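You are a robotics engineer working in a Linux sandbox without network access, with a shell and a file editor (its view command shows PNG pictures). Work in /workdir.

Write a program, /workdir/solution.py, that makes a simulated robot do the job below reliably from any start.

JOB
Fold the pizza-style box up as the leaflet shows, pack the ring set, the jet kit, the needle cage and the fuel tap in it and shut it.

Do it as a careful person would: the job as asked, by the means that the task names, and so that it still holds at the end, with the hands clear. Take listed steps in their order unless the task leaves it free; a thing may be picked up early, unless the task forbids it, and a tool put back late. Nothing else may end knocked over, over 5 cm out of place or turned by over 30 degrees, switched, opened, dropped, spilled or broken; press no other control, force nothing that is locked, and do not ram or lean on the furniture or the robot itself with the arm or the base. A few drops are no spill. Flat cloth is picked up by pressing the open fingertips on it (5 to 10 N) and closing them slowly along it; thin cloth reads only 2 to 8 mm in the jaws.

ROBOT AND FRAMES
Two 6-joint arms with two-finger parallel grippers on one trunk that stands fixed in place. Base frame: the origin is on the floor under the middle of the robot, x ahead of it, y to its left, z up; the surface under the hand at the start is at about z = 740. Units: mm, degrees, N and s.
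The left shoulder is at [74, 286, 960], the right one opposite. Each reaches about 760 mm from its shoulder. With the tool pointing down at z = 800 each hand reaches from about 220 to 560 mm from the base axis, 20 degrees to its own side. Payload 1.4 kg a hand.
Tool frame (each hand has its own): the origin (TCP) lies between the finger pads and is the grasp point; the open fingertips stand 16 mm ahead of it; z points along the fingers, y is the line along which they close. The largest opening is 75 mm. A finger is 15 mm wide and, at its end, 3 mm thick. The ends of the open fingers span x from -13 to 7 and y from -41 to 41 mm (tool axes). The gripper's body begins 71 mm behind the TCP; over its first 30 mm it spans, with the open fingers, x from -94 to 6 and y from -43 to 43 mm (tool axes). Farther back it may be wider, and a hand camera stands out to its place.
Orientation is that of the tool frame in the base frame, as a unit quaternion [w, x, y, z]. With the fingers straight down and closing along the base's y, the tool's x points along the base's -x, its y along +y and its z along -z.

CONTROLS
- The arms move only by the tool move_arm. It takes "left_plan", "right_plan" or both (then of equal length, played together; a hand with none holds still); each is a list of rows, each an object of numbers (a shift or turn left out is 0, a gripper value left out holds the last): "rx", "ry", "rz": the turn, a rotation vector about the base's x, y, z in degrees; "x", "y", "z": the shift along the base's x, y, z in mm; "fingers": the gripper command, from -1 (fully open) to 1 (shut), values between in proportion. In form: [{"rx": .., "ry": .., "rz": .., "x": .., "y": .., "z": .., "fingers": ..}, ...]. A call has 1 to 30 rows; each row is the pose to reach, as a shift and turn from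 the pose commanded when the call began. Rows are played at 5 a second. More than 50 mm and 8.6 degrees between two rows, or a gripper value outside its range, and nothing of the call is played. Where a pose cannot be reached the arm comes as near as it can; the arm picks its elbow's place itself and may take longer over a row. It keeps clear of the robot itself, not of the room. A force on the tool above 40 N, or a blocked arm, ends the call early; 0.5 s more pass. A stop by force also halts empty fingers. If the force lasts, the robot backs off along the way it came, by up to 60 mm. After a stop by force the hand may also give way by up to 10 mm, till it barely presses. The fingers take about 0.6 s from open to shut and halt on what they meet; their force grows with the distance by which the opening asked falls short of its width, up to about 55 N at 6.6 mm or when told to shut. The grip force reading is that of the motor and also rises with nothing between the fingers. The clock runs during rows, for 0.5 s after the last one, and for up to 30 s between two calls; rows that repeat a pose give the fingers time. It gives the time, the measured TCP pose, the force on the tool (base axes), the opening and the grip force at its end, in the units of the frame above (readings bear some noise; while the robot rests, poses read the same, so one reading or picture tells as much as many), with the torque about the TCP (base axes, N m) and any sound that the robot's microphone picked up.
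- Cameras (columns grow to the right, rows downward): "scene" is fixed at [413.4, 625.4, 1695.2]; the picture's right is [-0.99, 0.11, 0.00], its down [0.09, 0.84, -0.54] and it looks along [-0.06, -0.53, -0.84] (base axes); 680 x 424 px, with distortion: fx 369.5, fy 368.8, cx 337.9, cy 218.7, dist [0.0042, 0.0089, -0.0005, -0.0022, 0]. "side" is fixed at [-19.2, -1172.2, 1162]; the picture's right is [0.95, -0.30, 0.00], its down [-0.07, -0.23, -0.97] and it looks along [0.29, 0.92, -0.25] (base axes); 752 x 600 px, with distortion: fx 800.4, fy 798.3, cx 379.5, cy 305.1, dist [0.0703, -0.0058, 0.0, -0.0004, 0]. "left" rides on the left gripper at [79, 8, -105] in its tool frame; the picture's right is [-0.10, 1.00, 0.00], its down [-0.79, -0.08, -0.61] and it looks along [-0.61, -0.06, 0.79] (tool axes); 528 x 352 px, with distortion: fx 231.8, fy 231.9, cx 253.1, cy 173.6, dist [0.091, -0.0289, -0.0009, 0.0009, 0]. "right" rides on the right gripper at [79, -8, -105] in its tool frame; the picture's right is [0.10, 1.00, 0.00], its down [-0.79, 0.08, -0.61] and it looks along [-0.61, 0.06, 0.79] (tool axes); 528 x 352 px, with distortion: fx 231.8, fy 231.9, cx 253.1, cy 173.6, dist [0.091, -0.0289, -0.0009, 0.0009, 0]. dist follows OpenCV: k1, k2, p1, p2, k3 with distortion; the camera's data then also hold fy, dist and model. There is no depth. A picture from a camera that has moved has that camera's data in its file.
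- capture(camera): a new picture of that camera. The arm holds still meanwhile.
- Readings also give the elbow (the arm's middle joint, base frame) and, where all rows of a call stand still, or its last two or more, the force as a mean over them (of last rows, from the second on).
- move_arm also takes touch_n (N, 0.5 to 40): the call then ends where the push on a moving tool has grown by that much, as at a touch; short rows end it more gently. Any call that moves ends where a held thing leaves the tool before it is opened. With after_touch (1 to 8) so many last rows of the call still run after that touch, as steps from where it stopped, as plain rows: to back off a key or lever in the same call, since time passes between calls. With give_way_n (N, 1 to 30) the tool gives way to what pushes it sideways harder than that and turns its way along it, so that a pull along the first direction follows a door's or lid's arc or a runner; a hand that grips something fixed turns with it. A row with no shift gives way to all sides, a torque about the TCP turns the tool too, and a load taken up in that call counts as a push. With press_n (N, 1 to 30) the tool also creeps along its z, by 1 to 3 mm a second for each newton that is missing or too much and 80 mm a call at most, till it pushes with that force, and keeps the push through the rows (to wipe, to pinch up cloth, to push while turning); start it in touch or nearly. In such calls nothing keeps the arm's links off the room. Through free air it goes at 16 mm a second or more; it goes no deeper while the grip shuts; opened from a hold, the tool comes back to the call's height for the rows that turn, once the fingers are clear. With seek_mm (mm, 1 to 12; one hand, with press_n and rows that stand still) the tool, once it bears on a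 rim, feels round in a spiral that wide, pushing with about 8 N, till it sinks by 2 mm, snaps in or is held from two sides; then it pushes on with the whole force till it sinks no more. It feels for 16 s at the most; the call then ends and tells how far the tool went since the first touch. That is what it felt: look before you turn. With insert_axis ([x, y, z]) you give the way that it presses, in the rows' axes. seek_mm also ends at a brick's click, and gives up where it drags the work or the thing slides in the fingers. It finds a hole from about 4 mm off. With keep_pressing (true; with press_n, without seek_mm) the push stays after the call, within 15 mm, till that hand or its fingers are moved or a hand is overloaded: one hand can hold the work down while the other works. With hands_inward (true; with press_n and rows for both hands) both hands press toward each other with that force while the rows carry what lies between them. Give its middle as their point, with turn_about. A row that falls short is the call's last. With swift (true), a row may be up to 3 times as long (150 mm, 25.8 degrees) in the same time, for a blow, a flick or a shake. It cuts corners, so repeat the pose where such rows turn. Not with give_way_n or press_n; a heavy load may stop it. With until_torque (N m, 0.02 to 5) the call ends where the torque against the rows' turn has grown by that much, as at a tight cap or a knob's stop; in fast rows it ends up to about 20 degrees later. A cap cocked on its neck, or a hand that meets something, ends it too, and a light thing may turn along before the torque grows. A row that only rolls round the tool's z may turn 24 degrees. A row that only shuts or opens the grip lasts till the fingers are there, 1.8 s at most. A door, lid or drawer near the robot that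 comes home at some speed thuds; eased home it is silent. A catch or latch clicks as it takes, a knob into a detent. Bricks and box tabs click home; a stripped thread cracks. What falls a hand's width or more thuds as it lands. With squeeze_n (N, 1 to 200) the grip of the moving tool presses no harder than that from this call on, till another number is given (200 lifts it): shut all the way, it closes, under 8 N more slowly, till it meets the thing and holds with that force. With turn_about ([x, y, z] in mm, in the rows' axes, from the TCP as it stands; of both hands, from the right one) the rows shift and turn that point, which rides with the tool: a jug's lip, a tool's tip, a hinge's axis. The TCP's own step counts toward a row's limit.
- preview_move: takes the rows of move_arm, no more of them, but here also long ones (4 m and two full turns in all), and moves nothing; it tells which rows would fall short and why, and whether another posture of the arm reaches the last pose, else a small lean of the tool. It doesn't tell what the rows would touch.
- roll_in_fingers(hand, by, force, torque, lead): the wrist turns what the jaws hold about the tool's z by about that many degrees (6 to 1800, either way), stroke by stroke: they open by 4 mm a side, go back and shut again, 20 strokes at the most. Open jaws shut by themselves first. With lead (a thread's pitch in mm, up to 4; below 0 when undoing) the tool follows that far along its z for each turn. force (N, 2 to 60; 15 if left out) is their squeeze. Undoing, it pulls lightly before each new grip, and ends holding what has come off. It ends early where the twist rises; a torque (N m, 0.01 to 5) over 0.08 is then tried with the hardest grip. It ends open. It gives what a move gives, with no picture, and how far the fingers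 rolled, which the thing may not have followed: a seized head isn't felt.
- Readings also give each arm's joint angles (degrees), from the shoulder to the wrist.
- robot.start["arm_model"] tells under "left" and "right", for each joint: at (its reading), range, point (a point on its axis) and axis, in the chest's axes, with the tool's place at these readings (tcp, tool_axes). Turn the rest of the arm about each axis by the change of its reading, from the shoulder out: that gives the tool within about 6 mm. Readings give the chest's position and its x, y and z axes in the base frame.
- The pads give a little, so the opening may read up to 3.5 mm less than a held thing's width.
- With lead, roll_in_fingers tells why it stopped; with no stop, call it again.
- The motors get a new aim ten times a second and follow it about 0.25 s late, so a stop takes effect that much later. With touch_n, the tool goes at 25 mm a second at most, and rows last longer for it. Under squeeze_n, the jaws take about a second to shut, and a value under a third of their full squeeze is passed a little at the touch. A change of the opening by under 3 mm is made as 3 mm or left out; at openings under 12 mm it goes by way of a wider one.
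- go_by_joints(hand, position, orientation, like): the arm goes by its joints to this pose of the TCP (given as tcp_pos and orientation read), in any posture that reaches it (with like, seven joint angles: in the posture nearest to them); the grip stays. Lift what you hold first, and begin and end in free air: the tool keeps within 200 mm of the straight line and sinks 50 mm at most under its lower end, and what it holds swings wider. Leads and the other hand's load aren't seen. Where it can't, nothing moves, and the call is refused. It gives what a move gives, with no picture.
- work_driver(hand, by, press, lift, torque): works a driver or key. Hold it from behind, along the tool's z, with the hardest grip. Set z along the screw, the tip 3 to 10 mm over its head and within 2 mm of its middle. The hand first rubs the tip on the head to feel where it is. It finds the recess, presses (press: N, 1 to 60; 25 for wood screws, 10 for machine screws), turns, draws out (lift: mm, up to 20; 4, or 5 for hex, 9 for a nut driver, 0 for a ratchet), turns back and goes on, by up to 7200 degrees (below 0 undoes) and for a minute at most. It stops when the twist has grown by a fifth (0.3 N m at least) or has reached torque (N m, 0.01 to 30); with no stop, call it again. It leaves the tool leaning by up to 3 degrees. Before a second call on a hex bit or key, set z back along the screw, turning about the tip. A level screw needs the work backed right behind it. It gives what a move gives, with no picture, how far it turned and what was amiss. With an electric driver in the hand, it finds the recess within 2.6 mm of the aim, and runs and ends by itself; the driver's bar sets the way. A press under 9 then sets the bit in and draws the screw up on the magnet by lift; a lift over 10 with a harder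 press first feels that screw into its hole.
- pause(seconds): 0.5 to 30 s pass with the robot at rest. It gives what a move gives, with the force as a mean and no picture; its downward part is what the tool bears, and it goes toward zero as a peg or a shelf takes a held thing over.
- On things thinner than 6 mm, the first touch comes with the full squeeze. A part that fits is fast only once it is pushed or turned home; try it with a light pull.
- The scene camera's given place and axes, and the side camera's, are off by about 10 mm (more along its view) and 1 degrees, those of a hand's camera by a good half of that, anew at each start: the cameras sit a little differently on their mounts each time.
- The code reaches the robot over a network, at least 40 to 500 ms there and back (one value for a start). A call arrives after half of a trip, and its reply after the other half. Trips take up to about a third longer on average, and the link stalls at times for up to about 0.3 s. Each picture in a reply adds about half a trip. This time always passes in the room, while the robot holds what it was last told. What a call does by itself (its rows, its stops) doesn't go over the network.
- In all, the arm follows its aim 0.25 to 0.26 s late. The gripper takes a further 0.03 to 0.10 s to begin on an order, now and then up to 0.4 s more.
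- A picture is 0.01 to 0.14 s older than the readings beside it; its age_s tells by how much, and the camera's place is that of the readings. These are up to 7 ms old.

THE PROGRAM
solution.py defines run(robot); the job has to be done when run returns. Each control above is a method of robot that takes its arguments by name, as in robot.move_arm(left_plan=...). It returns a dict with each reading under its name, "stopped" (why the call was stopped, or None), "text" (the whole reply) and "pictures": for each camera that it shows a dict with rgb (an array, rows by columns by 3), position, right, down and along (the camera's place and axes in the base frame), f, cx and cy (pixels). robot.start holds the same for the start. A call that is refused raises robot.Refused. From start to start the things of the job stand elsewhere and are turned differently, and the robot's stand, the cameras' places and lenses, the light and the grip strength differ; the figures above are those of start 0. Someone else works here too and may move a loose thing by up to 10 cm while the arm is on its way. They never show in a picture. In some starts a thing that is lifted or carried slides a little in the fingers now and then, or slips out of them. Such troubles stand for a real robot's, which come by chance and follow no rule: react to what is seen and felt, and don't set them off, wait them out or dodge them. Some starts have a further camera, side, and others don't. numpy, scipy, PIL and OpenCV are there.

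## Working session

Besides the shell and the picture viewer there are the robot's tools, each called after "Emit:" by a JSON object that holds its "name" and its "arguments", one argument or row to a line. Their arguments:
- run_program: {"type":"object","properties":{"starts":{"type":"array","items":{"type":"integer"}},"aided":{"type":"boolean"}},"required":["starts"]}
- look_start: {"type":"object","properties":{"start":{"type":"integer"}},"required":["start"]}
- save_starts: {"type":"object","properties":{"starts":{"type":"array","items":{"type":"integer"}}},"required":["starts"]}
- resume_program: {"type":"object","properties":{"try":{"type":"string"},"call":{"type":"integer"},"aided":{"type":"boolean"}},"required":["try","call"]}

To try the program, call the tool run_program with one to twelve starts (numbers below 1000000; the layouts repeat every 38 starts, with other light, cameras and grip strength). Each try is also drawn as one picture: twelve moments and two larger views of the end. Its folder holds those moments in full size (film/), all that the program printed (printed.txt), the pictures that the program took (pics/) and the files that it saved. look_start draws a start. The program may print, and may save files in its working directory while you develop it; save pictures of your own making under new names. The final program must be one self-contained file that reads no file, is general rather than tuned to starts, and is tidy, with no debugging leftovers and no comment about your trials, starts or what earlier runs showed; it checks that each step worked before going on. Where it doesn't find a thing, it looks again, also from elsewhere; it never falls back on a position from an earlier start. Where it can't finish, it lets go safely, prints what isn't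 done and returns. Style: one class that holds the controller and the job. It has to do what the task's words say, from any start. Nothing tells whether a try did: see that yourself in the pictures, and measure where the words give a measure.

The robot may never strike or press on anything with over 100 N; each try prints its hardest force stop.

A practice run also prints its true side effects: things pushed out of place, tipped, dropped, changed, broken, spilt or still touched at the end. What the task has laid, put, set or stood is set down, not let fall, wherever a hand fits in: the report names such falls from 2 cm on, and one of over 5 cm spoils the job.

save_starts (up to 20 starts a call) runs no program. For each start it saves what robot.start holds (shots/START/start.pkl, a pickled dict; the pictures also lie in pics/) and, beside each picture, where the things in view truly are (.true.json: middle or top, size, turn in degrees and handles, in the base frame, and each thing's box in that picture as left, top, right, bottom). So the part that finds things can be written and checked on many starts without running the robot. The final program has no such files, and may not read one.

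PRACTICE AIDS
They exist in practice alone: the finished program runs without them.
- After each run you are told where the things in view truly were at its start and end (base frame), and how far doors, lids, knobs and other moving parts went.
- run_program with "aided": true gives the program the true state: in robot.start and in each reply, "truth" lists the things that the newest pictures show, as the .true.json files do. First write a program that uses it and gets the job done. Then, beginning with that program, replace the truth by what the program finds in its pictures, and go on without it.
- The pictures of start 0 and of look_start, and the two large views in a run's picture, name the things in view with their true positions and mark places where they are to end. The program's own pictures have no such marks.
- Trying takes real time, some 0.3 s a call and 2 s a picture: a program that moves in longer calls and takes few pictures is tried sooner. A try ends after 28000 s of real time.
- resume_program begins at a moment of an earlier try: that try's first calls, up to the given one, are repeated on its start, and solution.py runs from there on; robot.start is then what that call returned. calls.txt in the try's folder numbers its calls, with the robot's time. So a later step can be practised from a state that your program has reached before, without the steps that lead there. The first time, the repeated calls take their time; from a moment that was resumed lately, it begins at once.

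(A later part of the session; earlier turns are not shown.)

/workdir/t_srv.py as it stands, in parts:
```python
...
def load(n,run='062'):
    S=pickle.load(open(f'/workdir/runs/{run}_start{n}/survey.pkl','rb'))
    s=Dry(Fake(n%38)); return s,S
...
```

```bash
cd /workdir && cat src/e_fold.py
```

```text
    # ------------------------------------------------------------ folding

    def choose(self, options, what):
        """The best of (score, option) pairs."""
        if not options:
            raise Unfinished(what)
        return max(options, key=lambda pair: pair[0])[1]

    def leanings(self, hand, p, leans=(0, 15, 30), rolls=range(-105, 106, 30), swings=(0,)):
        """Tool axes for a hand at p: leaning out along the arm, swung across it and rolled, each with a small cost."""
        origin, axes = self.box()
        arm = origin + axes @ p - vec(60, 300 * SIDE[hand], 0)
        for lean, swing, roll in product(leans, swings, rolls):
            yield (axes.T @ rz(atan(arm[1], arm[0])) @ ry(-lean) @ rx(swing) @ rz(roll) @ DOWN,
                   (abs(lean) + abs(swing)) / 30 + abs(roll) / 100)

    def holds(self, hand, spots, obstacles):
        """The ways in which a hand can press the blank down: score, spot, pose, and balls where it is and where it is sent."""
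        found = []
        for spot in spots:
            for R, cost in self.leanings(hand, spot, (0, 15, 30), swings=(-15, 0, 15)):
                tip = fingertip(R, -UP)
                score, path = self.rate(hand, [(spot - R @ tip, R)], 0, obstacles)
                if score > 2:
                    sunk = path[0] + self.give(hand, path[0], np.r_[-UP * HOLD, tip])
                    centres, radii = (np.concatenate(part) for part in zip(balls(hand, path[0]), balls(hand, sunk)))
                    if (box_distance(centres, *CROSSBAR) - radii).min() > 15:
                        found.append((score / 2 - cost, spot, (spot - R @ tip, R), centres, radii))
        if self.holder == hand:
            p, R = self.pose(hand, self.aim[hand])
            sunk = self.aim[hand] + self.give(hand, self.aim[hand], self.load[hand])
            spot = p + R @ self.load[hand][3:]
            if min(np.linalg.norm(spot - s) for s in spots) < 20 and self.rate(hand, [(p, R)], 0, obstacles)[0] > 2:
                found.append((8, spot, None, *(np.concatenate(part) for part in zip(balls(hand, self.aim[hand]), balls(hand, sunk)))))
        return found

    def team(self, options, spots, obstacles, what):
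        """Picks a stroke from (score, hand, joint path, lines of push, plan) and sets the other hand to hold the blank for it."""
        pairs = []
        for hand in HANDS:
            strokes = sorted((o for o in options if o[1] == hand), key=lambda o: -o[0])[:60]
            holds = self.holds(OTHER[hand], spots, obstacles) if strokes else []
            if not holds:
                continue
            scores, places, _, centres, radii = (np.array(part, float) if i != 2 else part for i, part in enumerate(zip(*holds)))
            for score, _, path, pushes, plan in strokes:
                own, size = (np.concatenate(part) for part in zip(*(balls(hand, q) for q in path)))
                gap = (cdist(centres.reshape(-1, 3), own) - size - radii.reshape(-1, 1)).reshape(len(holds), -1).min(1)
                twist = np.max([abs(np.cross(at - places, force)[:, 2]) for at, force in pushes], 0)
                total = np.where(gap > 30, score + scores + np.minimum(gap, 60) / 3 - (twist / 200) ** 2, -np.inf)
                if np.isfinite(total.max()):
                    pairs.append((total.max(), (hand, holds[total.argmax()][2], plan, gap[total.argmax()], twist[total.argmax()])))
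        hand, pose, plan, *_ = self.choose(pairs, what)
        if pose is not None:
            self.let_go()
            (p, R), tip = pose, fingertip(pose[1], -UP)
            self.travel(OTHER[hand], self.nearest(OTHER[hand], p + UP * 16, R), 0, rest=0)
            poses, loads = self.landing(pose, tip, HOLD, 16)
            self.follow(OTHER[hand], poses, load=loads, rest=0)
            self.holder = OTHER[hand]
        return hand, plan

    def landing(self, pose, at, force, height):
        """Poses and loads that set the tool down gently from a height and then press with a force."""
        heights, forces = np.arange(height - 6, 0, -5), [*np.arange(0, min(force, 4), 1.3), *np.arange(4, force, 4), force]
        return ([(pose[0] + UP * z, pose[1]) for z in heights] + [pose] * len(forces),
                [np.r_[-UP * f, at] for f in [0] * len(heights) + forces])

    def let_go(self):
        if self.holder:
            hand, self.holder = self.holder, None
            p, R = self.pose(hand, self.aim[hand])
            self.play({hand: [self.aim[hand], self.nearest(hand, p + UP * 25, R)]}, loads={hand: np.zeros(6)}, rest=0)

    def spots(self, name):
        """Where a fingertip may hold the blank while this panel is folded."""
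        rows = [-55, -20, 20, 55] + [115, 170, 230] * bool(self.angles()["back wall"] < 10 and name != "front wall")
        return [vec(x, y, CARD) for x in (-45, 0, 45) for y in rows]

    def edge_grip(self, name, flip, lean, along, a, tilt, depth=12, angles={}):
        """The pose that holds a wall standing at this angle by its faces, with the tool tilted inward over its crease."""
        middle, axis, out, up = crease(name, angles)
        pointing = out * sin(tilt) - up * cos(tilt)
        closing = flip * np.cross(axis, pointing)
        R = np.c_[np.cross(closing, pointing), closing, pointing] @ ry(lean)
        tip = fingertip(R, pointing) * (1, 0, 1)
        return middle + axis * along + (out * cos(a) + up * sin(a)) * (STRADDLE[name][2] - depth) - R @ tip, R

    def ear_grip(self, name, flip, wall, a, lean=0):
        """The pose that holds an ear by its faces, for this angle of its wall and of the ear."""
        middle, axis, out, up = crease(name, {PANELS[name][0]: wall})
        closing = flip * unit((up * cos(a) - out * sin(a)) * (1, 1, 0))
        return (middle + (out * cos(a) + up * sin(a)) * 38 + axis * np.sign(axis[2]) * 24,
                np.c_[np.cross(UP, closing), closing, -UP] @ ry(lean))

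    def turn_ear(self, name, low, high, goes=4):
        """Grips an ear and turns it in well past its place, till it stays between two angles."""
        wall, full = PANELS[name][0], min((low + 13) / 0.6, 168)
        for go in range(goes + 1):
            slope, start, options = self.angles()[wall], self.angles()[name], []
            if low <= start <= high:
                return
            if go == goes:
                raise Unfinished(f"turn in the {name}")
            for end in (full, 130) if start < 55 else (full,) if start < low else (low - 22,):
                picks = np.linspace(start, end, 7)
                obstacles = [self.obstacles({name: a, wall: 88}, [name, wall]) for a in picks]
                for hand, flip, lean in product(["right"], (-1, 1), (-12, 0, 12)):
                    score, path = self.rate(hand, [self.ear_grip(name, flip, slope if a == start else 87, a, lean) for a in picks], 3, obstacles)
                    if score > 0 and abs(np.diff(path, axis=0)).max() < 60:
                        cost = min(abs(path[0] - self.aim[hand]).max(), 60) / 20 + abs(lean) / 6 + (full - end) / 6
                        options.append((score - cost, hand, path, [(vec(0, 0, 0), vec(0, 0, 0))], (flip, lean, end, path)))
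            hand, (flip, lean, end, path) = self.team(options, self.spots("floor"), obstacles[-1:], f"reach the {name}")
            p, R = self.ear_grip(name, flip, slope, start, lean)
            self.travel(hand, self.nearest(hand, p + UP * 34, R), 34, later=path)
            self.look(hand)
            slope, start = self.angles()[wall], self.angles()[name]
            p, R = self.ear_grip(name, flip, slope, start, lean)
            self.follow(hand, [(p + UP * z, R) for z in (26, 16, 7, 0)], free=True)
            self.note(self.grip(hand, 0, 30))
            angles = [*np.linspace(start, end, 2 + int(abs(end - start) / 8))[1:], end]
            self.follow(hand, [self.ear_grip(name, flip, 88, a, lean) for a in angles])
            rest = 0.6 * end - 5 if end > start else low + 6
            self.follow(hand, [self.ear_grip(name, flip, 89, a, lean) for a in np.linspace(end, rest, 2 + int(abs(end - rest) / 8))[1:]])
            p, R = self.pose(hand)
            self.follow(hand, [(p + UP * z, R) for z in (0, 0, 0, 15, 35, 55)], [0, 26], np.zeros(6), free=True, squeeze_n=200)
            self.doubt(PLACE, (3, 3, 1))
            self.expect(name, rest - 4, 10)
            self.expect(wall, max(slope, 80), 6)
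            self.look(hand)

    def take_wall(self, hand, name, grip, squeeze):
        """Comes down over a raised wall's edge and grips it."""
        def pose():
            a = self.angles()[name]
            return self.edge_grip(name, *grip, a, np.clip(a - 90, -10, 0))

        self.travel(hand, self.nearest(hand, pose()[0] + UP * 35, pose()[1]), 34)
        self.look(hand)
        p, R = pose()
        self.follow(hand, [(p - R[:, 2] * z, R) for z in (26, 16, 7, 0)], free=True)
        return self.grip(hand, 0, squeeze) > 1.2

    def slide(self, goal, goes=5):
        """Slides and turns the box to a place (x, y, turn in the base frame) by one of its raised sides."""
        def carried(pose, share):
            miss = (goal - self.state[PLACE]) * share
            return rz(miss[2]) @ pose[0] + self.box()[1].T @ vec(*miss[:2], 0), rz(miss[2]) @ pose[1]

        for _ in range(goes):
            if np.linalg.norm((goal - self.state[PLACE]) / (12, 18, 5)) < 1:
                return
            options = []
            for name in (n for n in ("left side", "right side") if self.angles()[n] > 55):
                a = self.angles()[name]
                obstacles = [self.obstacles({}, [n for n in NAMES if name in lineage(n)]), self.obstacles(dict.fromkeys(CREASES, 0))]
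                for hand, *grip in product(HANDS, (-1, 1), (-30, -15, 0, 15, 30), (-50, -25, 0, 25, 50)):
                    pose = self.edge_grip(name, *grip, a, np.clip(a - 90, -10, 0))
                    for share in (1, 0.6, 0.3):
                        score, path = self.rate(hand, [pose, carried(pose, share)], 30, obstacles)
                        if score > 2 and abs(path[1] - path[0]).max() < 120:
                            cost = abs(grip[1]) / 8 + abs(grip[2] - 25) / 30 + abs(path[0] - self.aim[hand]).max() / 30
                            options.append((score + 30 * share - cost, (hand, name, grip, share, path)))
                        if score > 2 or len(path) < 2:
                            break
            hand, name, grip, share, path = self.choose(options, "move the box")
            self.let_go()
            self.make_room(hand, path)
            if self.take_wall(hand, name, grip, 30):
                p, R = self.pose(hand)
                end = carried((p + UP * 3, R), share)
                self.follow(hand, [(p + UP * 3, R)] + self.line((p + UP * 3, R), end, 20) + [(end[0] - UP * 3, end[1])], free=True)
                (p1, R1), (origin, axes) = self.pose(hand), self.box()
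                swing = turn_of(R1 @ R.T)[2]
                self.state[PLACE] += (*(axes @ (p1 - rz(swing) @ p))[:2], swing)
            p, R = self.pose(hand)
            self.grip(hand, 30)
            self.follow(hand, [(p + UP * z, R) for z in (15, 35, 55)], free=True)
            self.doubt(PLACE, (6, 6, 3))
            self.doubt(ANGLE[name], 6)
            self.look(hand)
        raise Unfinished("move the box to where it can be folded")

    def drag(self, shift):
        """Slides the flat blank by a fingertip; the shift is in the base frame."""
        self.let_go()
        step, obstacles = self.box()[1].T @ vec(*shift, 0), [self.obstacles()]
        options = []
        for hand, spot in product(HANDS, self.spots("floor")):
            for R, cost in self.leanings(hand, spot):
                p = spot - R @ fingertip(R, -UP)
                score, path = self.rate(hand, [(p, R), (p + step, R)], 0, obstacles)
                if score > 2:
                    options.append((score - cost - np.linalg.norm(spot[:2] - (0, 40)) / 30 - abs(path[0] - self.aim[hand]).max() / 30, (hand, (p, R), path)))
        hand, (p, R), path = self.choose(options, "slide the blank")
        self.travel(hand, self.nearest(hand, p + UP * 16, R), 0, rest=0, later=path)
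        tip, way = fingertip(R, -UP), self.line((p, R), (p + step, R), 15)
        poses, loads = self.landing((p, R), tip, 8, 16)
        loads += [np.r_[unit(step) * 5 - UP * 8, tip]] * (len(way) + 1) + [np.r_[-UP * 4, tip], np.zeros(6)]
        self.follow(hand, poses + way + [way[-1]] * 3 + [(p + step + UP * z, R) for z in (25, 60)], load=loads, free=True)
        self.state[:2] += shift
        self.doubt(PLACE, (8, 8, 3))
        self.look(hand)

    def straddle(self, name, flip, lean, along, start, end, tilt):
        """The poses, openings and angles by which one finger folds a panel while the other stands on the card inside its crease."""
        middle, axis, out, up = crease(name, self.angles())
        strip, ahead, length, _ = STRADDLE[name]

        def edge(a, reach=length):
            b = 0.6 * a + ahead
            return vec(strip * cos(b) + reach * cos(a) + 1.5 * sin(a), strip * sin(b) + reach * sin(a) - 1.5 * cos(a) - 1.5)

        inner, first = min(52, OPEN - 5.5 - edge(start)[0]), -2.4 if edge(start)[1] < 8 else 0
        steps, inner = [(first, OPEN, inner, start)], inner - 3
        overlap, reach = min(22, (edge(start) + (inner, 0)) @ (-sin(first), cos(first))), None
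        for a in np.linspace(start, end, 2 + int((end - start) / (6 if first else 8))):
            at = edge(a, reach or length) + (inner, 0)
            phi = atan(at[1], at[0])
            if a > tilt + 92 and start < 50:
                break
            if reach is None:
                phi = min(phi - np.degrees(np.arcsin(min(1, overlap / np.linalg.norm(at)))), first + a - start) if a < 90 else tilt
                if phi > tilt + 2 and start < 32:
                    break
                phi = min(phi, tilt, first + a - start)
                if a > phi + 90:
                    reach = length - at @ (-sin(phi), cos(phi)) / sin(a - phi)
                    at = edge(a, reach) + (inner, 0)
            steps.append((phi, at @ (cos(phi), sin(phi)), inner, a))
        poses = []
        for phi, width, inner, _ in steps:
            closing, pointing = -flip * (out * cos(phi) + up * sin(phi)), out * sin(phi) - up * cos(phi)
            R = np.c_[np.cross(closing, pointing), closing, pointing] @ ry(lean)
            tip = fingertip(R, -up, width, flip) * (1, 0, 1) + (0, flip * width / 2, 0)
            poses.append((middle + axis * along - out * inner + up * (CARD / 2 + 3 * max(0, sin(phi))) - R @ tip, R))
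        return poses, [step[1] for step in steps], [step[-1] for step in steps]

    def fold_flat(self, name, goal, goes=8):
        """Folds a panel that hangs on a flat one, in as many goes as it takes till it stays at the goal angle."""
        shares = {name: 0.6, "inner wall": 0.4} if name == "wall top" else {name: 1}
        end, moved = (goal + 9 * len(shares)) / 0.6, [n for n in NAMES if name in lineage(n)]
        for go in range(goes + 1):
            start = sum(self.angles()[n] for n in shares)
            if start > goal - 4:
                return
            if go == goes:
                raise Unfinished(f"fold the {name}")
            options, obstacles = [], {}
            for hand, flip, lean, along in product(HANDS, (-1, 1), (-20, -10, 0, 10, 20, 35), STRADDLE[name][3]):
                for tilt in (40, 33, 26):
                    poses, widths, angles = self.straddle(name, flip, lean, along, start, end, tilt)
                    picks = 0, len(poses) // 2, -1
                    for a in (angles[i] for i in picks if angles[i] not in obstacles):
                        obstacles[a] = self.obstacles({n: a * share for n, share in shares.items()}, moved)
                    score, path = self.rate(hand, [poses[i] for i in picks], [widths[i] for i in picks], [obstacles[angles[i]] for i in picks])
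                    if score > 0:
                        away = abs(path[0] - self.aim[hand]).max()
                        options.append((min(score, 8) + tilt / 3 - abs(lean) / 6 - abs(along) / 100 - min(away, 40) / 10, (hand, flip, lean, along, tilt)))
                        break
            hand, flip, lean, along, tilt = self.choose(options, f"reach the {name}")
            self.let_go()
            poses, _, _ = self.straddle(name, flip, lean, along, start, end, tilt)
            p, R = poses[0]
            if np.linalg.norm(self.pose(hand)[0] - p - UP * 20) > 55 or start < 12 or np.linalg.norm(turn_of(self.pose(hand)[1] @ R.T)) > 8:
                self.travel(hand, self.nearest(hand, p + UP * 16, R), OPEN, later=[self.solve(hand, *poses[-1])[0]])
                self.look(hand)
            start = sum(self.angles()[n] for n in shares)
            poses, widths, angles = self.straddle(name, flip, lean, along, start, end, tilt)
            tip, flat = fingertip(R, -UP) * (1, 0, 1), start < 12
            down, loads = self.lead_in(hand, *self.landing(poses[0], tip + (0, flip * (10 if flat else 30), 0), 16, 16))
            press = [np.r_[-UP * PRESS, tip + (0, flip * w / 2, 0)] for w in widths[1:]]
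            if start < 50:
                self.follow(hand, down + [poses[1]] * 2, [OPEN] * len(down) + [widths[1] - 2], loads, rest=0)
                first = [np.r_[-UP * PRESS, tip + (0, flip * y, 0)] for y in ((12, 20) if flat else (30, 30))]
                self.follow(hand, [poses[1]] * 2 + poses[2:], 0, first + press[1:], rest=0, squeeze_n=16)
            else:
                self.follow(hand, down + poses[1:2] + poses[1:], [OPEN] * len(down) + [w - 2 for w in widths[1:2] * 2 + widths[1:]],
                            loads + press[:1] + press, rest=2)
            (p, R), width = self.pose(hand), self.width(hand)
            opening = np.linspace(width, OPEN, 2 + int((OPEN - width) / 15))
            back = [(p + R @ (0, flip * (width - w) / 2, 0), R) for w in (*opening[1:], OPEN)]
            press = [np.r_[-UP * 10, tip + (0, flip * w / 2, 0)] for w in (*opening[1:], OPEN)]
            rest = max(start, 0.6 * angles[-1] - 9 * len(shares))
            p, R = self.straddle(name, flip, lean, along, rest, max(end, rest + 10), tilt)[0][0]
            lifted = back[-1][0] + UP * 20, back[-1][1]
            self.follow(hand, back + [lifted] + self.line(lifted, (p + UP * (16 + 40 * sin(rest)), R), 40), opening + 3,
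                        press + [np.zeros(6)], free=True, squeeze_n=200)
            self.doubt(PLACE, (5, 5, 1.5))
            for n, share in shares.items():
                self.expect(n, rest * share, 12)
            self.look(hand)

    def lead_in(self, hand, poses, loads):
        """Puts the way from where the hand is before these poses and loads."""
        here, (p, R) = self.pose(hand, self.aim[hand]), poses[0]
        if here[0][2] - p[2] < 12:
            return poses, loads
        lead = [(vec(*p[:2], here[0][2] - 5), R)]
        lead += self.line(lead[0], (p + UP * 6, R), 16)
        return lead + poses, [np.zeros(6)] * len(lead) + loads
```

```bash
cd /workdir && cat dev.py sim.py lg.sh /tmp/dry.py; cat runs/061_start7/solution.py; cat solution.py
```

```text
from sol import *
import sol,pickle,time,json
np.set_printoptions(precision=1,suppress=True,linewidth=200)
SH={'left side':'LS','right side':'RS','left front ear':'LFE','right front ear':'RFE','left back ear':'LBE','right back ear':'RBE','front wall':'FW','wall top':'WT','inner wall':'IW','back wall':'BW','lid':'LID','left lid wing':'LW','right lid wing':'RW','lid flap':'FL'}
def log(*a):
    with open('log.txt','a') as f: print(' '.join(' '.join(map(str,a)).split()).replace('[ ','['),file=f)
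class Spy:
    def __init__(s,r): s.r=r; s.n=0; s.start=r.start; s.Refused=r.Refused; s.truth={}; s.take(r.start)
    def take(s,rep):
        s.now={t['name']:t for t in rep.get('truth',[])}; s.truth.update(s.now); return rep
    def __getattr__(s,k):
        def f(**kw):
            s.n+=1; return s.take(getattr(s.r,k)(**kw))
        return f
def outline(s,name,pic,sc=2):
    im=cv2.resize(pic['rgb'],None,fx=sc,fy=sc,interpolation=cv2.INTER_CUBIC); R,c,_=s.camera(name,pic); A,S=s.panels()
    for P,Rp,t in zip(OUTLINES,A,S):
        Q=np.vstack([np.linspace(a,b,max(2,int(np.linalg.norm(a-b)/2))) for a,b in zip(P,np.roll(P,-1,0))])
        X=np.c_[Q,np.full(len(Q),3.*(((c-t)@Rp)[2]>1.5))]@Rp.T+t; vis=cast(A,S,c,X)[1]>.985
        for u in project(pic,X[vis&(((X-c)@R)[:,2]>20)],R,c).clip(-999,2000): cv2.circle(im,tuple(int(v) for v in ((u+.5)*sc-.5)*16),8,(255,0,0),-1,cv2.LINE_AA,4)
    return im[...,::-1]
class Dev(BoxPacker):
    aid=True
    def __init__(s,robot):
        super().__init__(Spy(robot)); s.old={}; log('start',time.strftime('%H:%M:%S'))
    def tang(s,t=None):
        t=s.robot.truth if t is None else t; return {k:t['pizza-style box '+k]['now'] for k in SH if 'pizza-style box '+k in t}
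    def tbox(s):
        b=s.robot.truth.get('pizza-style box'); return b and vec(*b['centre'][:2],b['yaw'])
    def usetruth(s):
        s.state[PLACE]=s.tbox(); s.cov[PLACE]=0; s.cov[:,PLACE]=0; s.cov[PLACE,PLACE]=.5
        for k,v in s.tang(s.robot.now).items(): s.expect(k,v,.5)
    def status(s):
        b=s.robot.truth.get('pizza-style box'); t=s.tang(); ch={k:v for k,v in t.items() if abs(v-s.old.get(k,0))>1.4}; s.old.update(ch)
        return (f"| {b['centre'][0]:.0f} {b['centre'][1]:.0f} {b['yaw']:.0f} {'t%d'%b['tilt'] if b['tilt'] else ''} " if b else '')+' '.join(f'{SH[k]}={v:.0f}' for k,v in ch.items())
    def play(s,paths,*a,**k):
        import inspect
        tag=next((f.function for f in inspect.stack(0)[1:] if f.function not in('follow','go','play','steer')),'')
        ok=super().play(paths,*a,**k); L=s.reply; msg=f"{s.robot.n} {L['t']:.0f}s {tag}"; B=s.box()[1]
        for h in paths:
            p,R=s.pose(h); g,G=s.pose(h,s.aim[h]); msg+=f" {h[0]}:{p.round()} e{p-g} a{turn_of(R@G.T).round()} F{(vec(*L[h+'_force'])@B).round()} w{L[h+'_width']:.0f}/{L[h+'_finger_force']:.0f} D{np.linalg.norm(s.sent[h][0]-s.reading(h)[0]):.0f}".replace('. ',' ').replace('.]',']').replace('-0 ','0 ').replace('-0]','0]')
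        extra=[l[:170] for l in L['text'].split('\n') if not l.startswith(('t:','left_','right_','chest','left joints allow','right joints allow','stops so far'))]
        log(msg,s.status(),extra or ''); return ok
    chunk=30; cap={}
    def note(s,*a): a[0]!='top' and log('  ',*a)
    def look(s,name,pic=None,**k):
        pic=pic or s.capture(name); keep=s.dump()
        pickle.dump(dict(name=name,pic=pic,me=keep,reply={k:v for k,v in s.reply.items() if k not in('pictures','truth')},box=s.tbox(),ang=s.tang(s.robot.now),truth=s.robot.now),open(f'look{s.robot.n:03d}.pkl','wb'))
        if s.aid: s.usetruth()
        before=s.pose(name)[0] if name in HANDS else s.state[PLACE]
        r=super().look(name,pic,**k); t=s.tang(s.robot.now)
        log(s.robot.n,' look',name,f'{r[0].sum()}/{r[1].sum()}','d',(s.pose(name)[0] if name in HANDS else s.state[PLACE])-before,*(['boxerr',s.state[PLACE]-s.tbox()] if s.tbox() is not None else ['box',s.state[PLACE]]),*[f'{SH[k]}={s.angles()[k]:.0f}({v:.0f})' for k,v in t.items() if abs(v-s.angles()[k])>2.5],s.status())
        cv2.imwrite(f'look{s.robot.n:03d}.jpg',outline(s,name,pic)); return r
    def choose(s,options,what):
        o=super().choose(options,what); log('  choose',what,len(options),round(max(x[0] for x in options),1),*[np.round(x[0]) if isinstance(x,tuple) and np.ndim(x[0])==1 else round(x) if isinstance(x,float) else x for x in o if isinstance(x,(str,float,int)) or isinstance(x,tuple) and np.ndim(x[0])==1]); return o
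    def team(s,options,*a):
        log('  strokes',[sum(o[1]==h for o in options) for h in HANDS]); return super().team(options,*a)
    def dump(s):
        import copy; return copy.deepcopy({k:v for k,v in s.__dict__.items() if k not in('robot','reply')})
    def mark(s,name):
        pickle.dump((s.dump(),s.robot.n,s.robot.truth,{k:v for k,v in s.reply.items() if k not in('pictures','truth')}),open(f'{name}.pkl','wb')); log('MARK',name,'call',s.robot.n,time.strftime('%H:%M:%S'))
    def restore(s,f):
        d,s.robot.n,t,s.reply=pickle.load(open('/workdir/runs/'+f+'.pkl','rb')); s.__dict__.update(d); s.robot.truth={**t,**s.robot.truth}
    def first(s):
        s.usetruth()
        for h in HANDS:
            p=vec(-10,30*SIDE[h],115); R=next(s.leanings(h,p,(15,),(0,)))[0]
            s.travel(h,s.nearest(h,p,R)); log('cal',s.calibrate(h),s.mount[h][1])
    def relook(s,f):
        d=pickle.load(open('/workdir/runs/'+f+'.pkl','rb')); s.__dict__.update(d['me']); s.reply=d['reply']; s.robot.n=int(f[-3:]); s.robot.truth={**d['truth'],**s.robot.truth}; s.robot.now=d['truth']; s.look(d['name'],d['pic'])
    def snap(s,*cams):
        for c in cams:
            pic=s.capture(c); keep=s.state.copy(),s.cov.copy(); s.usetruth(); cv2.imwrite(f'look{s.robot.n:03d}.jpg',outline(s,c,pic)); s.state,s.cov=keep
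"""kinematic stand-in for the robot: checks that the planning code runs"""
from dev import *
class Fake:
    class Refused(Exception): pass
    def __init__(s,n):
        s.start=pickle.load(open(f'/workdir/shots/{n}/start.pkl','rb')); s.start['truth']=json.load(open(f'/workdir/shots/{n}/pics/000_scene.true.json'))['things']; s.t=0
class Dry(Dev):
    aid=False
    def play(s,paths,widths={},loads={},rest=1,**k):
        import inspect
        tag=next((f.function for f in inspect.stack(0)[1:] if f.function not in('follow','go','play')),'')
        s.reply=dict(s.reply); s.robot.r.t+=.8+.2*(rest+max(map(len,paths.values())))
        for h,P in paths.items():
            p,R=forward(h,P[-1])[:2]; s.aim[h]=P[-1]; s.reply[h+'_tcp_pos']=p; s.reply[h+'_orientation']=np.roll(Rotation.from_matrix(R).as_quat(),1)
            if widths.get(h) is not None: s.reply[h+'_width']=min(75,np.ravel(widths[h])[-1])
            if h in loads: s.load[h]=np.atleast_2d(loads[h])[-1]
            m=min(inverse(h,*forward(h,q)[:2])[1] for q in P); g=min(gap_between(balls(h,q),balls(OTHER[h],s.aim[OTHER[h]])) for q in P)
            log(f'{s.robot.r.t:.0f}',tag,h,len(P),s.pose(h)[0].round(),P[-1].round(),'room',round(m),'gap',round(g),'clr',round(min(s.clearance(h,q,s.width(h),s.obstacles()) for q in P)))
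        return True
    def look(s,*a,**k): return np.ones(15)*50,np.ones(15)*50
    def grip(s,h,w,*a): s.reply[h+'_width']=w; return max(w,3)
    def calibrate(s,h): return True
    def snap(s,*a): pass
    def mark(s,n): log('MARK',n)
if __name__=='__main__':
    import sys,os,dev; os.chdir('/tmp'); open('log.txt','w')
    import solution; solution.Dev=Dry; t=time.time()
    try: solution.run(Fake(int(sys.argv[1])))
    finally: print(open('log.txt').read(),time.time()-t)
#!/bin/bash
R=$(ls -d /workdir/runs/*|tail -${K:-1}|head -1); echo $R $(date +%T); grep -vE "${V:-^zzz}" $R/log.txt | tail -${1:-60} | cut -c1-${W:-190}
import sys; sys.path.insert(0,'/workdir')
from sim import *
import os,solution; os.chdir('/tmp'); open('log.txt','w')
solution.Dev=Dry
try: solution.run(Fake(7))
finally: print(open('log.txt').read())
import sys; sys.path.insert(0,'/workdir')
from dev import *
def clamp(s,lid):
    front=s.on_lid(90,lid,65,2)
    tilt=np.degrees(np.arccos((96-front[1])/75))
    R=rx(-tilt)@DOWN
    return front-R@(0,-37.5,TIP),R
def run(robot):
    s=Dev(robot); s.restore('059_start7/stood'); s.aid and s.usetruth()
    s.holder = "left"
    s.travel("right", s.nearest("right", *s.pointer(vec(0, -115, 45), 50, 0)))
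    s.look("right")
    s.go("right", *s.pointer(vec(0, -97, 36), 50, 0), free=True)
    s.follow("left", [s.pusher(a) for a in np.linspace(45, 122, 11)])
    P=[]
    for lid,w in ((38,15),(44,30),(50,45),(56,60),(62,75),(68,75),(72,75)):
        p,R=clamp(s,lid)
        if w<75: R=rx(-38)@DOWN; p=s.on_lid(90,lid,65,2)-R@(0,-w/2,TIP)
        P.append((p,R,w))
    s.follow("left",[x[:2] for x in P],[x[2] for x in P])
    s.snap("right"); s.mark('clamp')
    s.follow("right", [s.pointer(vec(0, y, z), t, 0) for y, z,t in ((-105, 42,45), (-115, 55,37), (-115, 62,30), (-110, 62,25))],free=True)
    s.snap("right")
    ld=np.r_[0,4,0,0,0,TIP]
    s.steer("right", [s.pointer(vec(0, y, 62), 25, 0) for y in (-100,-90,-82,-76,-74)],[0]*5,[ld*k for k in (0,.3,.6,1,1)],(3,))
    s.snap("right")
    s.follow("left",[clamp(s,a) for a in (75,78,81)],load=[np.r_[0,0,-f,0,-37,TIP] for f in (3,6,9)])
    s.snap("right")
    s.go("right", *s.pointer(vec(0, -120, 85), 25, 0),load=np.zeros(6))
    s.snap("right")
    s.mark('in')
    s.follow("left",[clamp(s,a) for a in (84,87,90)],load=np.r_[0,0,-9,0,-37,TIP])
    s.snap("right")
    s.go("right", *s.pointer(vec(0, -70, 80), 20, 0))
    s.follow("right", *(lambda a,b:(a,None,b))(*s.landing(s.pointer(vec(0,-70,53),20,0),vec(0,0,TIP),14,22)),rest=3)
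    s.snap("right")
    s.follow("right", [s.pointer(vec(0,-70-z,53+z),20,0) for z in (0,0,10,30,60)],load=np.zeros(6))
    p, R = clamp(s,90)
    s.follow("left", [(p + vec(0,.4,1) * z, R) for z in (0,5, 15, 30, 60, 100,140)], load=np.zeros(6), rest=5)
    s.snap("right", "scene")
import sys; sys.path.insert(0,'/workdir')
from dev import *
def run(robot):
    s=Dev(robot); out=[]
    for V in ({'left':(250,210,1000,0,0),'right':(250,-260,1000,0,0)},{'left':(400,120,950,0,-30),'right':(420,-230,930,0,20)}):
        P={}
        for h,(x,y,z,lean,roll) in V.items():
            q,room=inverse(h,vec(x,y,z),rz(roll)@ry(lean)@DOWN); log(h,q,room)
            n=2+int(abs(q-s.aim[h]).max()/7); P[h]=list(np.linspace(s.aim[h],q,n)[1:])
        s.play(P,{h:75 for h in HANDS},rest=2,free=True)
        for h in HANDS:
            pic=s.capture(h); out.append(dict(name=h,pic=pic,me=s.dump(),reply={k:v for k,v in s.reply.items() if k not in('pictures','truth')},truth=dict(s.robot.truth)))
    pickle.dump(out,open('survey.pkl','wb'))
```

View /workdir/start0/pics/000_scene.png

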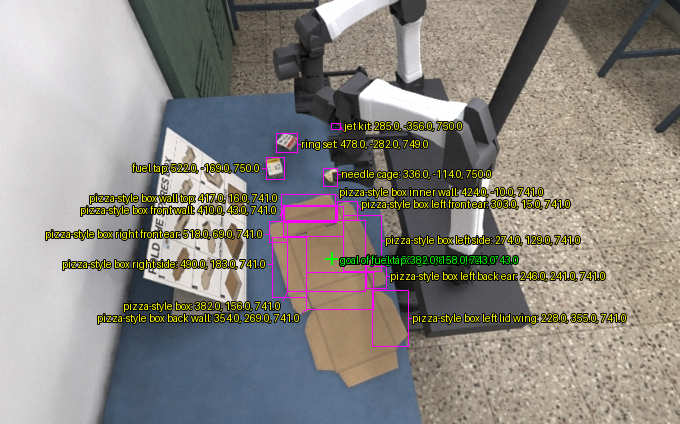

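```bash
cd /workdir && cat t_srv.py t_it.py t_map2.py t_env.py | head -200; ls runs | tail -30; ls v | head -80; python3 -c "
import json
for t in json.load(open('shots/0/pics/000_scene.true.json'))['things']: print(t)
" | cut -c1-300
```

```text
from sim import *
import glob,os
def load(n,run='062'):
    S=pickle.load(open(f'/workdir/runs/{run}_start{n}/survey.pkl','rb'))
    s=Dry(Fake(n%38)); return s,S
def at(s,d):
    s.reply=d['reply']
    for k in('aim','way','sent'): s.__dict__[k]=d['me'][k]
def prep(n):
    s,S=load(n); at(s,S[0]); sh=[]
    for d in S[:2]:
        m,share=camera_mount(d['pic'],d['name'],s.width(d['name'])); s.mount[d['name']]=m; sh.append(round(share,2))
    s.state[:2]=400,100
    t=time.time(); ok=s.find_box([s.view(d['name'],d['pic']) for d in S[:2]],range(-80,81,4)); t=time.time()-t
    b=S[0]['truth']['pizza-style box']; tb=vec(*b['centre'][:2],b['yaw']); e0=s.state[PLACE]-tb; r=[]
    for i,d in enumerate(S):
        at(s,d)
        if i==2:
            for h in HANDS: s.doubt(ERRORS[h][:6],.6)
        a,b_=BoxPacker.look(s,d['name'],d['pic'],spans=(28,20,12,7,4,3)); r.append(f'{a.sum()}/{b_.sum()}'); d['state']=s.state.copy()
    return s,S,(n,sh,ok,round(t,1),e0,r,s.state[PLACE]-tb)
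NS=[38, 39, 40, 42, 45, 46, 48, 50, 53, 56, 62, 68]
if __name__=='__main__':
    os.chdir('/tmp'); all={}
    for n in NS:
        s,S,msg=prep(n); print(*msg); all[n]=(s.dump(),S)
    pickle.dump(all,open('/workdir/v/srv.pkl','wb'))
from t_srv import *
os.chdir('/tmp'); A=pickle.load(open('/workdir/v/srv.pkl','rb')); t0=time.time()
for n in NS:
    s=Dry(Fake(n%38)); s.__dict__.update(A[n][0]); S=A[n][1]; T={}
    for d in S: T.update(d['truth'])
    for d in S[1::2]:
        at(s,d); s.state=d['state']; v=s.view(d['name'],d['pic']); out=[]
        for k in PARTS:
            p,q=find_part(v,k); t=T[k]
            if p is None: out.append('      none        '); continue
            m=90 if k=='ring set' else 180; e=p-(*t['centre'][:2],t['yaw']); e[2]=(e[2]+m/2)%m-m/2
            out.append('%.2f %4.0f %4.0f %4.0f'%(q,*e))
        print(n,' | '.join(out))
print(time.time()-t0)
import pickle,sys
R=pickle.load(open('/workdir/v/map.pkl','rb'))
for grp in sys.argv[1:]:
    print(grp,'  cols: yaw -20..40 per x=350,380,410,440,470')
    for y in range(200,-201,-50):
        print(f'{y:5d}',' | '.join(''.join((lambda v:'.' if v<2 else str(min(9,int(v/2))))(min(max(R[x,y,a][k] for k in ks.split('/')) for ks in grp.split('+'))) for a in (-20,-10,0,10,20,30,40)) for x in (350,380,410,440,470)))
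from dev import *
def top(pic,R,c,z=740,step=4,xs=(60,1000),ys=(-600,760)):
    X,Y=np.meshgrid(np.arange(*xs,step),np.arange(*ys,step),indexing='ij')
    u=project(pic,np.dstack([X,Y,np.full(X.shape,z)]).astype(float),R,c)
    return cv2.remap(pic['rgb'],u[...,0].astype(np.float32),u[...,1].astype(np.float32),cv2.INTER_LINEAR)
if __name__=='__main__':
    T=[]
    for n in range(38):
        pic=pickle.load(open(f'shots/{n}/start.pkl','rb'))['pictures']['scene']
        im=top(pic,np.array([pic['right'],pic['down'],pic['along']]).T,np.array(pic['position']),step=5)[::-1,::-1].copy()
        for x in (170,400,600): cv2.line(im,(0,(1000-x)//5),(300,(1000-x)//5),(255,0,0),1)
        cv2.line(im,(760//5,0),(760//5,300),(255,255,0),1)
        cv2.putText(im,str(n),(3,14),0,.5,(255,255,0),2); T.append(im)
    T+= [T[0]*0]*4
    cv2.imwrite('v/m.png',np.vstack([np.hstack(T[i:i+6]) for i in range(0,42,6)])[...,::-1])
044_start7
045_start7
046_start7
047_start7
048_start7
049_start7
050_start7
051_start7
052_start7
053_start7
054_start7
055_start7
056_start7
057_start7
058_start7
059_start7
060_start7
061_start7
062_start38
062_start39
062_start40
062_start42
062_start45
062_start46
062_start48
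062_start50
062_start53
062_start56
062_start62
062_start68
id.pkl
leaf.png
m.png
map.pkl
rows.pkl
srv.pkl
{'name': 'pizza-style box', 'centre': [382.0, 156.0, 741.0], 'size': [173.0, 183.0, 3.0], 'yaw': 14.0, 'tilt': 0, 'foot_top_z': [740.0, 743.0], 'box': [287, 220, 365, 291]}
{'name': 'ring set', 'centre': [478.0, -282.0, 749.0], 'size': [54.0, 54.0, 18.0], 'yaw': 56.0, 'tilt': 0, 'foot_top_z': [740.0, 758.0], 'box': [276, 133, 297, 152]}
{'name': 'pizza-style box inside', 'top': [382.0, 158.0, 743.0], 'size': [146.0, 146.0], 'yaw': 14.0}
{'name': 'jet kit', 'centre': [285.0, -356.0, 750.0], 'size': [60.0, 42.0, 20.0], 'yaw': 175.0, 'tilt': 0, 'foot_top_z': [740.0, 760.0], 'box': [331, 123, 340, 129]}
{'name': 'needle cage', 'centre': [336.0, -114.0, 750.0], 'size': [45.0, 40.0, 20.0], 'yaw': -149.0, 'tilt': 0, 'foot_top_z': [740.0, 760.0], 'box': [323, 168, 337, 186]}
{'name': 'fuel tap', 'centre': [522.0, -169.0, 750.0], 'size': [66.0, 46.0, 21.0], 'yaw': 100.0, 'tilt': 0, 'foot_top_z': [740.0, 761.0], 'box': [266, 157, 284, 179]}
{'name': 'pizza-style box left front ear', 'centre': [303.0, 15.0, 741.0], 'handles': [[318.0, -5.0, 741.0]], 'moves': 'turns', 'axis': [-0.97, -0.24, 0.0], 'pivot': [295.0, 43.0, 741.0], 'now': -0.0, 'shut_open': [90.0, 0.0], 'box': [337, 201, 357, 220]}
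{'name': 'pizza-style box left side', 'centre': [274.0, 129.0, 741.0], 'moves': 'turns', 'axis': [-0.24, 0.97, 0.0], 'pivot': [298.0, 135.0, 741.0], 'now': 0.0, 'shut_open': [90.0, 0.0], 'box': [343, 215, 381, 271]}
{'name': 'pizza-style box front wall', 'centre': [410.0, 43.0, 741.0], 'moves': 'turns', 'axis': [-0.97, -0.24, 0.0], 'pivot': [404.0, 67.0, 741.0], 'now': -0.0, 'shut_open': [90.0, 0.0], 'box': [283, 206, 343, 236]}
{'name': 'pizza-style box wall top', 'centre': [417.0, 16.0, 741.0], 'moves': 'turns', 'axis': [-0.97, -0.24, 0.0], 'pivot': [416.0, 20.0, 741.0], 'now': -0.0, 'shut_open': [90.0, 0.0], 'box': [284, 205, 336, 222]}
{'name': 'pizza-style box inner wall', 'centre': [424.0, -10.0, 741.0], 'handles': [[428.0, -26.0, 741.0]], 'moves': 'turns', 'axis': [-0.97, -0.24, 0.0], 'pivot': [418.0, 13.0, 741.0], 'now': 0.0, 'shut_open': [90.0, 0.0], 'box': [281, 194, 335, 221]}
{'name': 'pizza-style box left back ear', 'centre': [246.0, 241.0, 741.0], 'handles': [[250.0, 264.0, 741.0]], 'moves': 'turns', 'axis': [0.97, 0.24, 0.0], 'pivot': [252.0, 214.0, 741.0], 'now': 0.0, 'shut_open': [90.0, 0.0], 'box': [366, 266, 386, 288]}
{'name': 'pizza-style box back wall', 'centre': [354.0, 269.0, 741.0], 'moves': 'turns', 'axis': [0.97, 0.24, 0.0], 'pivot': [360.0, 245.0, 741.0], 'now': -0.0, 'shut_open': [90.0, 0.0], 'box': [306, 272, 373, 309]}
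{'name': 'pizza-style box right front ear', 'centre': [518.0, 69.0, 741.0], 'handles': [[520.0, 46.0, 741.0]], 'moves': 'turns', 'axis': [-0.97, -0.24, 0.0], 'pivot': [512.0, 98.0, 741.0], 'now': -0.0, 'shut_open': [90.0, 0.0], 'box': [269, 221, 287, 242]}
{'name': 'pizza-style box right side', 'centre': [490.0, 183.0, 741.0], 'moves': 'turns', 'axis': [0.24, -0.97, 0.0], 'pivot': [466.0, 177.0, 741.0], 'now': 0.0, 'shut_open': [90.0, 0.0], 'box': [272, 237, 306, 297]}
{'name': 'pizza-style box left lid wing', 'centre': [228.0, 355.0, 741.0], 'handles': [[211.0, 362.0, 741.0]], 'moves': 'turns', 'axis': [-0.24, 0.97, 0.0], 'pivot': [247.0, 356.0, 741.0], 'now': 0.0, 'shut_open': [90.0, 0.0], 'box': [372, 290, 408, 346]}
```

View /workdir/v/leaf.png

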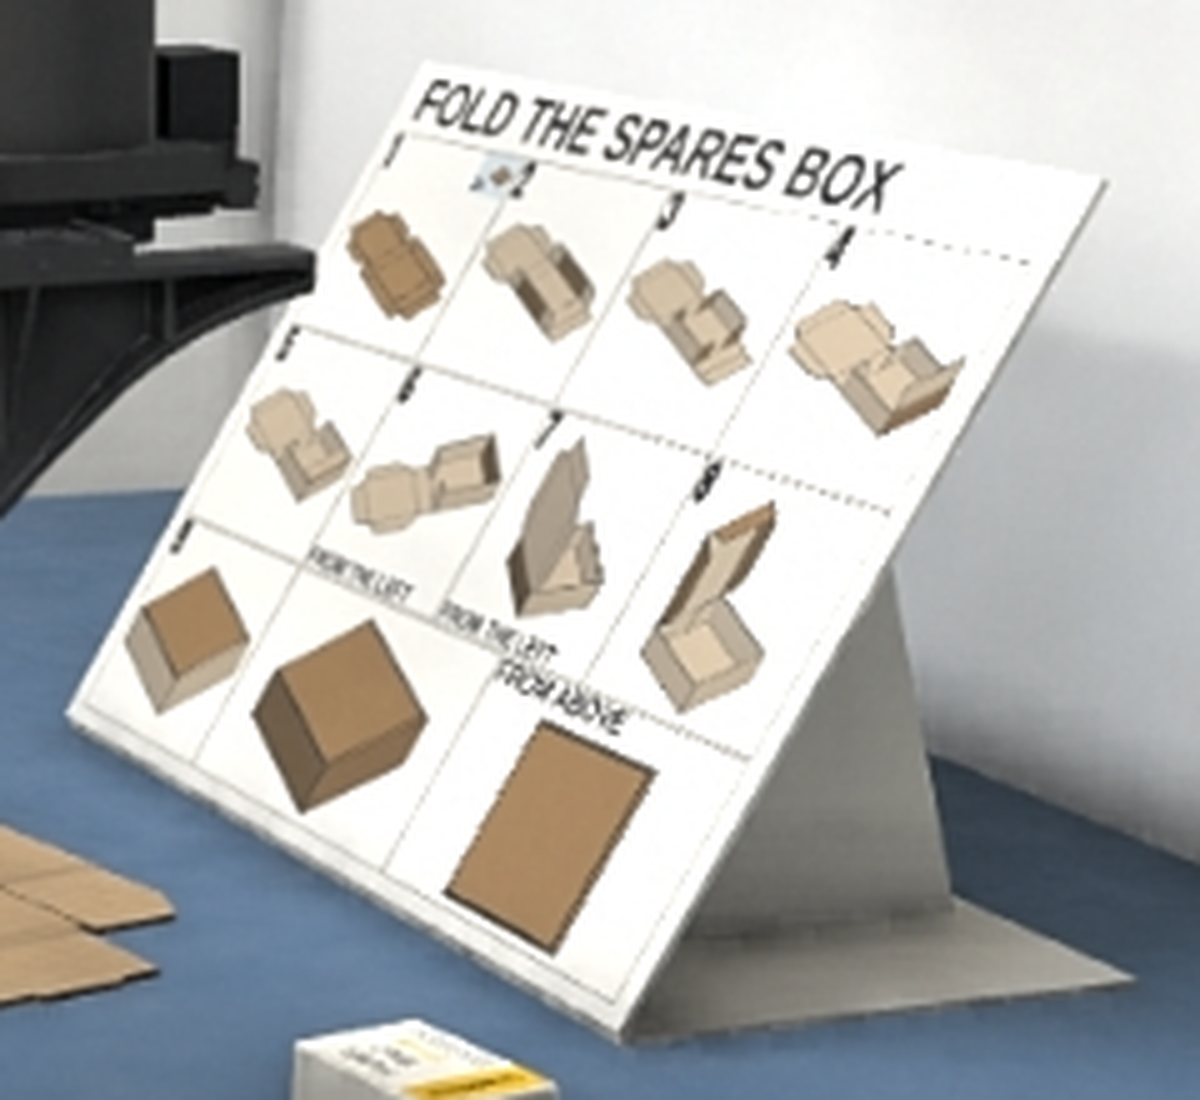

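```bash
cd /workdir && python3 t_env.py && cp v/m.png v/env.png; cat t_map.py | head -60; cat mont.py
```

```text
from sim import *
import sys,os
from multiprocessing import Pool
os.chdir('/tmp')
s=Dry(Fake(7))
def setang(**a):
    s.state[36:]=0
    for k,v in a.items(): s.state[ANGLE[{v:k for k,v in SH.items()}[k]]]=v
ops={}
def strad(name,start,end,hands=HANDS,tilt=33):
    return [(h,[P[0],P[len(P)//2],P[-1]]) for h in hands for flip in(-1,1) for lean in(-20,-10,0,10,20) for along in STRADDLE[name][3] for P in [s.straddle(name,flip,lean,along,start,end,tilt)[0]]]
setang()
ops['LS']=strad('left side',20,130); ops['RS']=strad('right side',20,130)
ops['FL']=strad('lid flap',20,140);ops['LW']=strad('left lid wing',20,160);ops['RW']=strad('right lid wing',20,160)
ops['WT']=strad('wall top',0,100,['right']);ops['FW']=strad('front wall',20,100,['right'])
for k,n,e in(('LFE','left front ear',152),('RFE','right front ear',152),('LBE','left back ear',164),('RBE','right back ear',164)):
    for h in HANDS:
        ops[k+h[0]]=[(h,[s.ear_grip(n,flip,87,a,lean) for a in np.linspace(0,e,5)]) for flip in(-1,1) for lean in(-12,0,12)]
steps=[(45,5.5,48,0),s.rolling(44,48,45,14,0,37)[:4],(-26, 60, 35, 32),(-20, 22, 0, 27)]
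ops['roll']=[('right',[s.fork(flip,lean,flip*along,*st)[0] for st in steps]+[s.fork(flip,HEEL_LEAN,flip*along,-9,16,0,10)[0]]) for flip in(-1,1) for lean in(-15,0,15) for along in(52,)]
st=[(a, 8 * min(1, a / 40), max(59, 79 - a)) for a in (0,32,64)]
ops['raise']=[('left',[s.edge_grip("lid flap", flip,lean,0, f, f - 90, 16, {"back wall": wall, "lid": lid}) for wall, lid, f in st]) for flip in(-1,1) for lean in(-30,-15,0,15,30)]
def lean(P,l): 
    p,R=P; R2=R@ry(l); return p+R@(0,0,TIP)-R2@(0,0,TIP),R2
ops['push']=[('left',[lean(s.pusher(a,9*(a<21)),l) for a in(20,45,80,120,160)]) for l in(-30,-15,0,15,30)]
ops['tuck']=[('right',[lean(s.pointer(vec(0,y,z),t,0),l) for y,z,t in((-97,36,50),(-76,62,25))]) for l in(-15,0,15)]
ops['pack']=[('right',[(vec(x,y,15),rz(r)@DOWN) for x in(-40,40) for y in(-40,40)]) for r in(0,90,-90)]
def cell(a):
    s.state[PLACE]=a; out={}
    for k,opts in ops.items():
        best=-99
        for h,P in opts:
            w=30;qs=[]
            for pose in P:
                q,room=s.solve(h,*pose); w=min(w,room); qs.append(q)
                if w<=best: break
            if w>best and abs(np.diff(qs,axis=0)).max()<90:
                for q in qs:
                    c,r=balls(h,q); w=min(w,(box_distance(c,*CROSSBAR)-r).min()-12)
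                best=max(best,w)
        out[k]=best
    return out
if __name__=='__main__':
    G=list(product((350,380,410,440,470),range(-200,201,50),(-20,-10,0,10,20,30,40)))
    with Pool(2) as p: R=dict(zip(G,p.map(cell,G)))
    pickle.dump(R,open('/workdir/v/map.pkl','wb'))
#!/usr/bin/env python3
"""mont.py out scale cols file[:x0,y0,x1,y1] ..."""
import sys
from PIL import Image, ImageDraw
out=sys.argv[1]; sc=float(sys.argv[2]); cols=int(sys.argv[3])
ims=[]
for a in sys.argv[4:]:
    f,_,c=a.partition(':')
    im=Image.open(f).convert('RGB')
    if c: im=im.crop(tuple(int(v) for v in c.split(',')))
    im=im.resize((int(im.width*sc),int(im.height*sc)),Image.LANCZOS)
    ImageDraw.Draw(im).text((3,3),f.split('/')[-1][:-4],fill=(255,255,0))
    ims.append(im)
w=max(i.width for i in ims); h=max(i.height for i in ims)
W=Image.new('RGB',(w*min(cols,len(ims)),h*((len(ims)+cols-1)//cols)))
for i,im in enumerate(ims): W.paste(im,((i%cols)*w,(i//cols)*h))
W.save(out)
```

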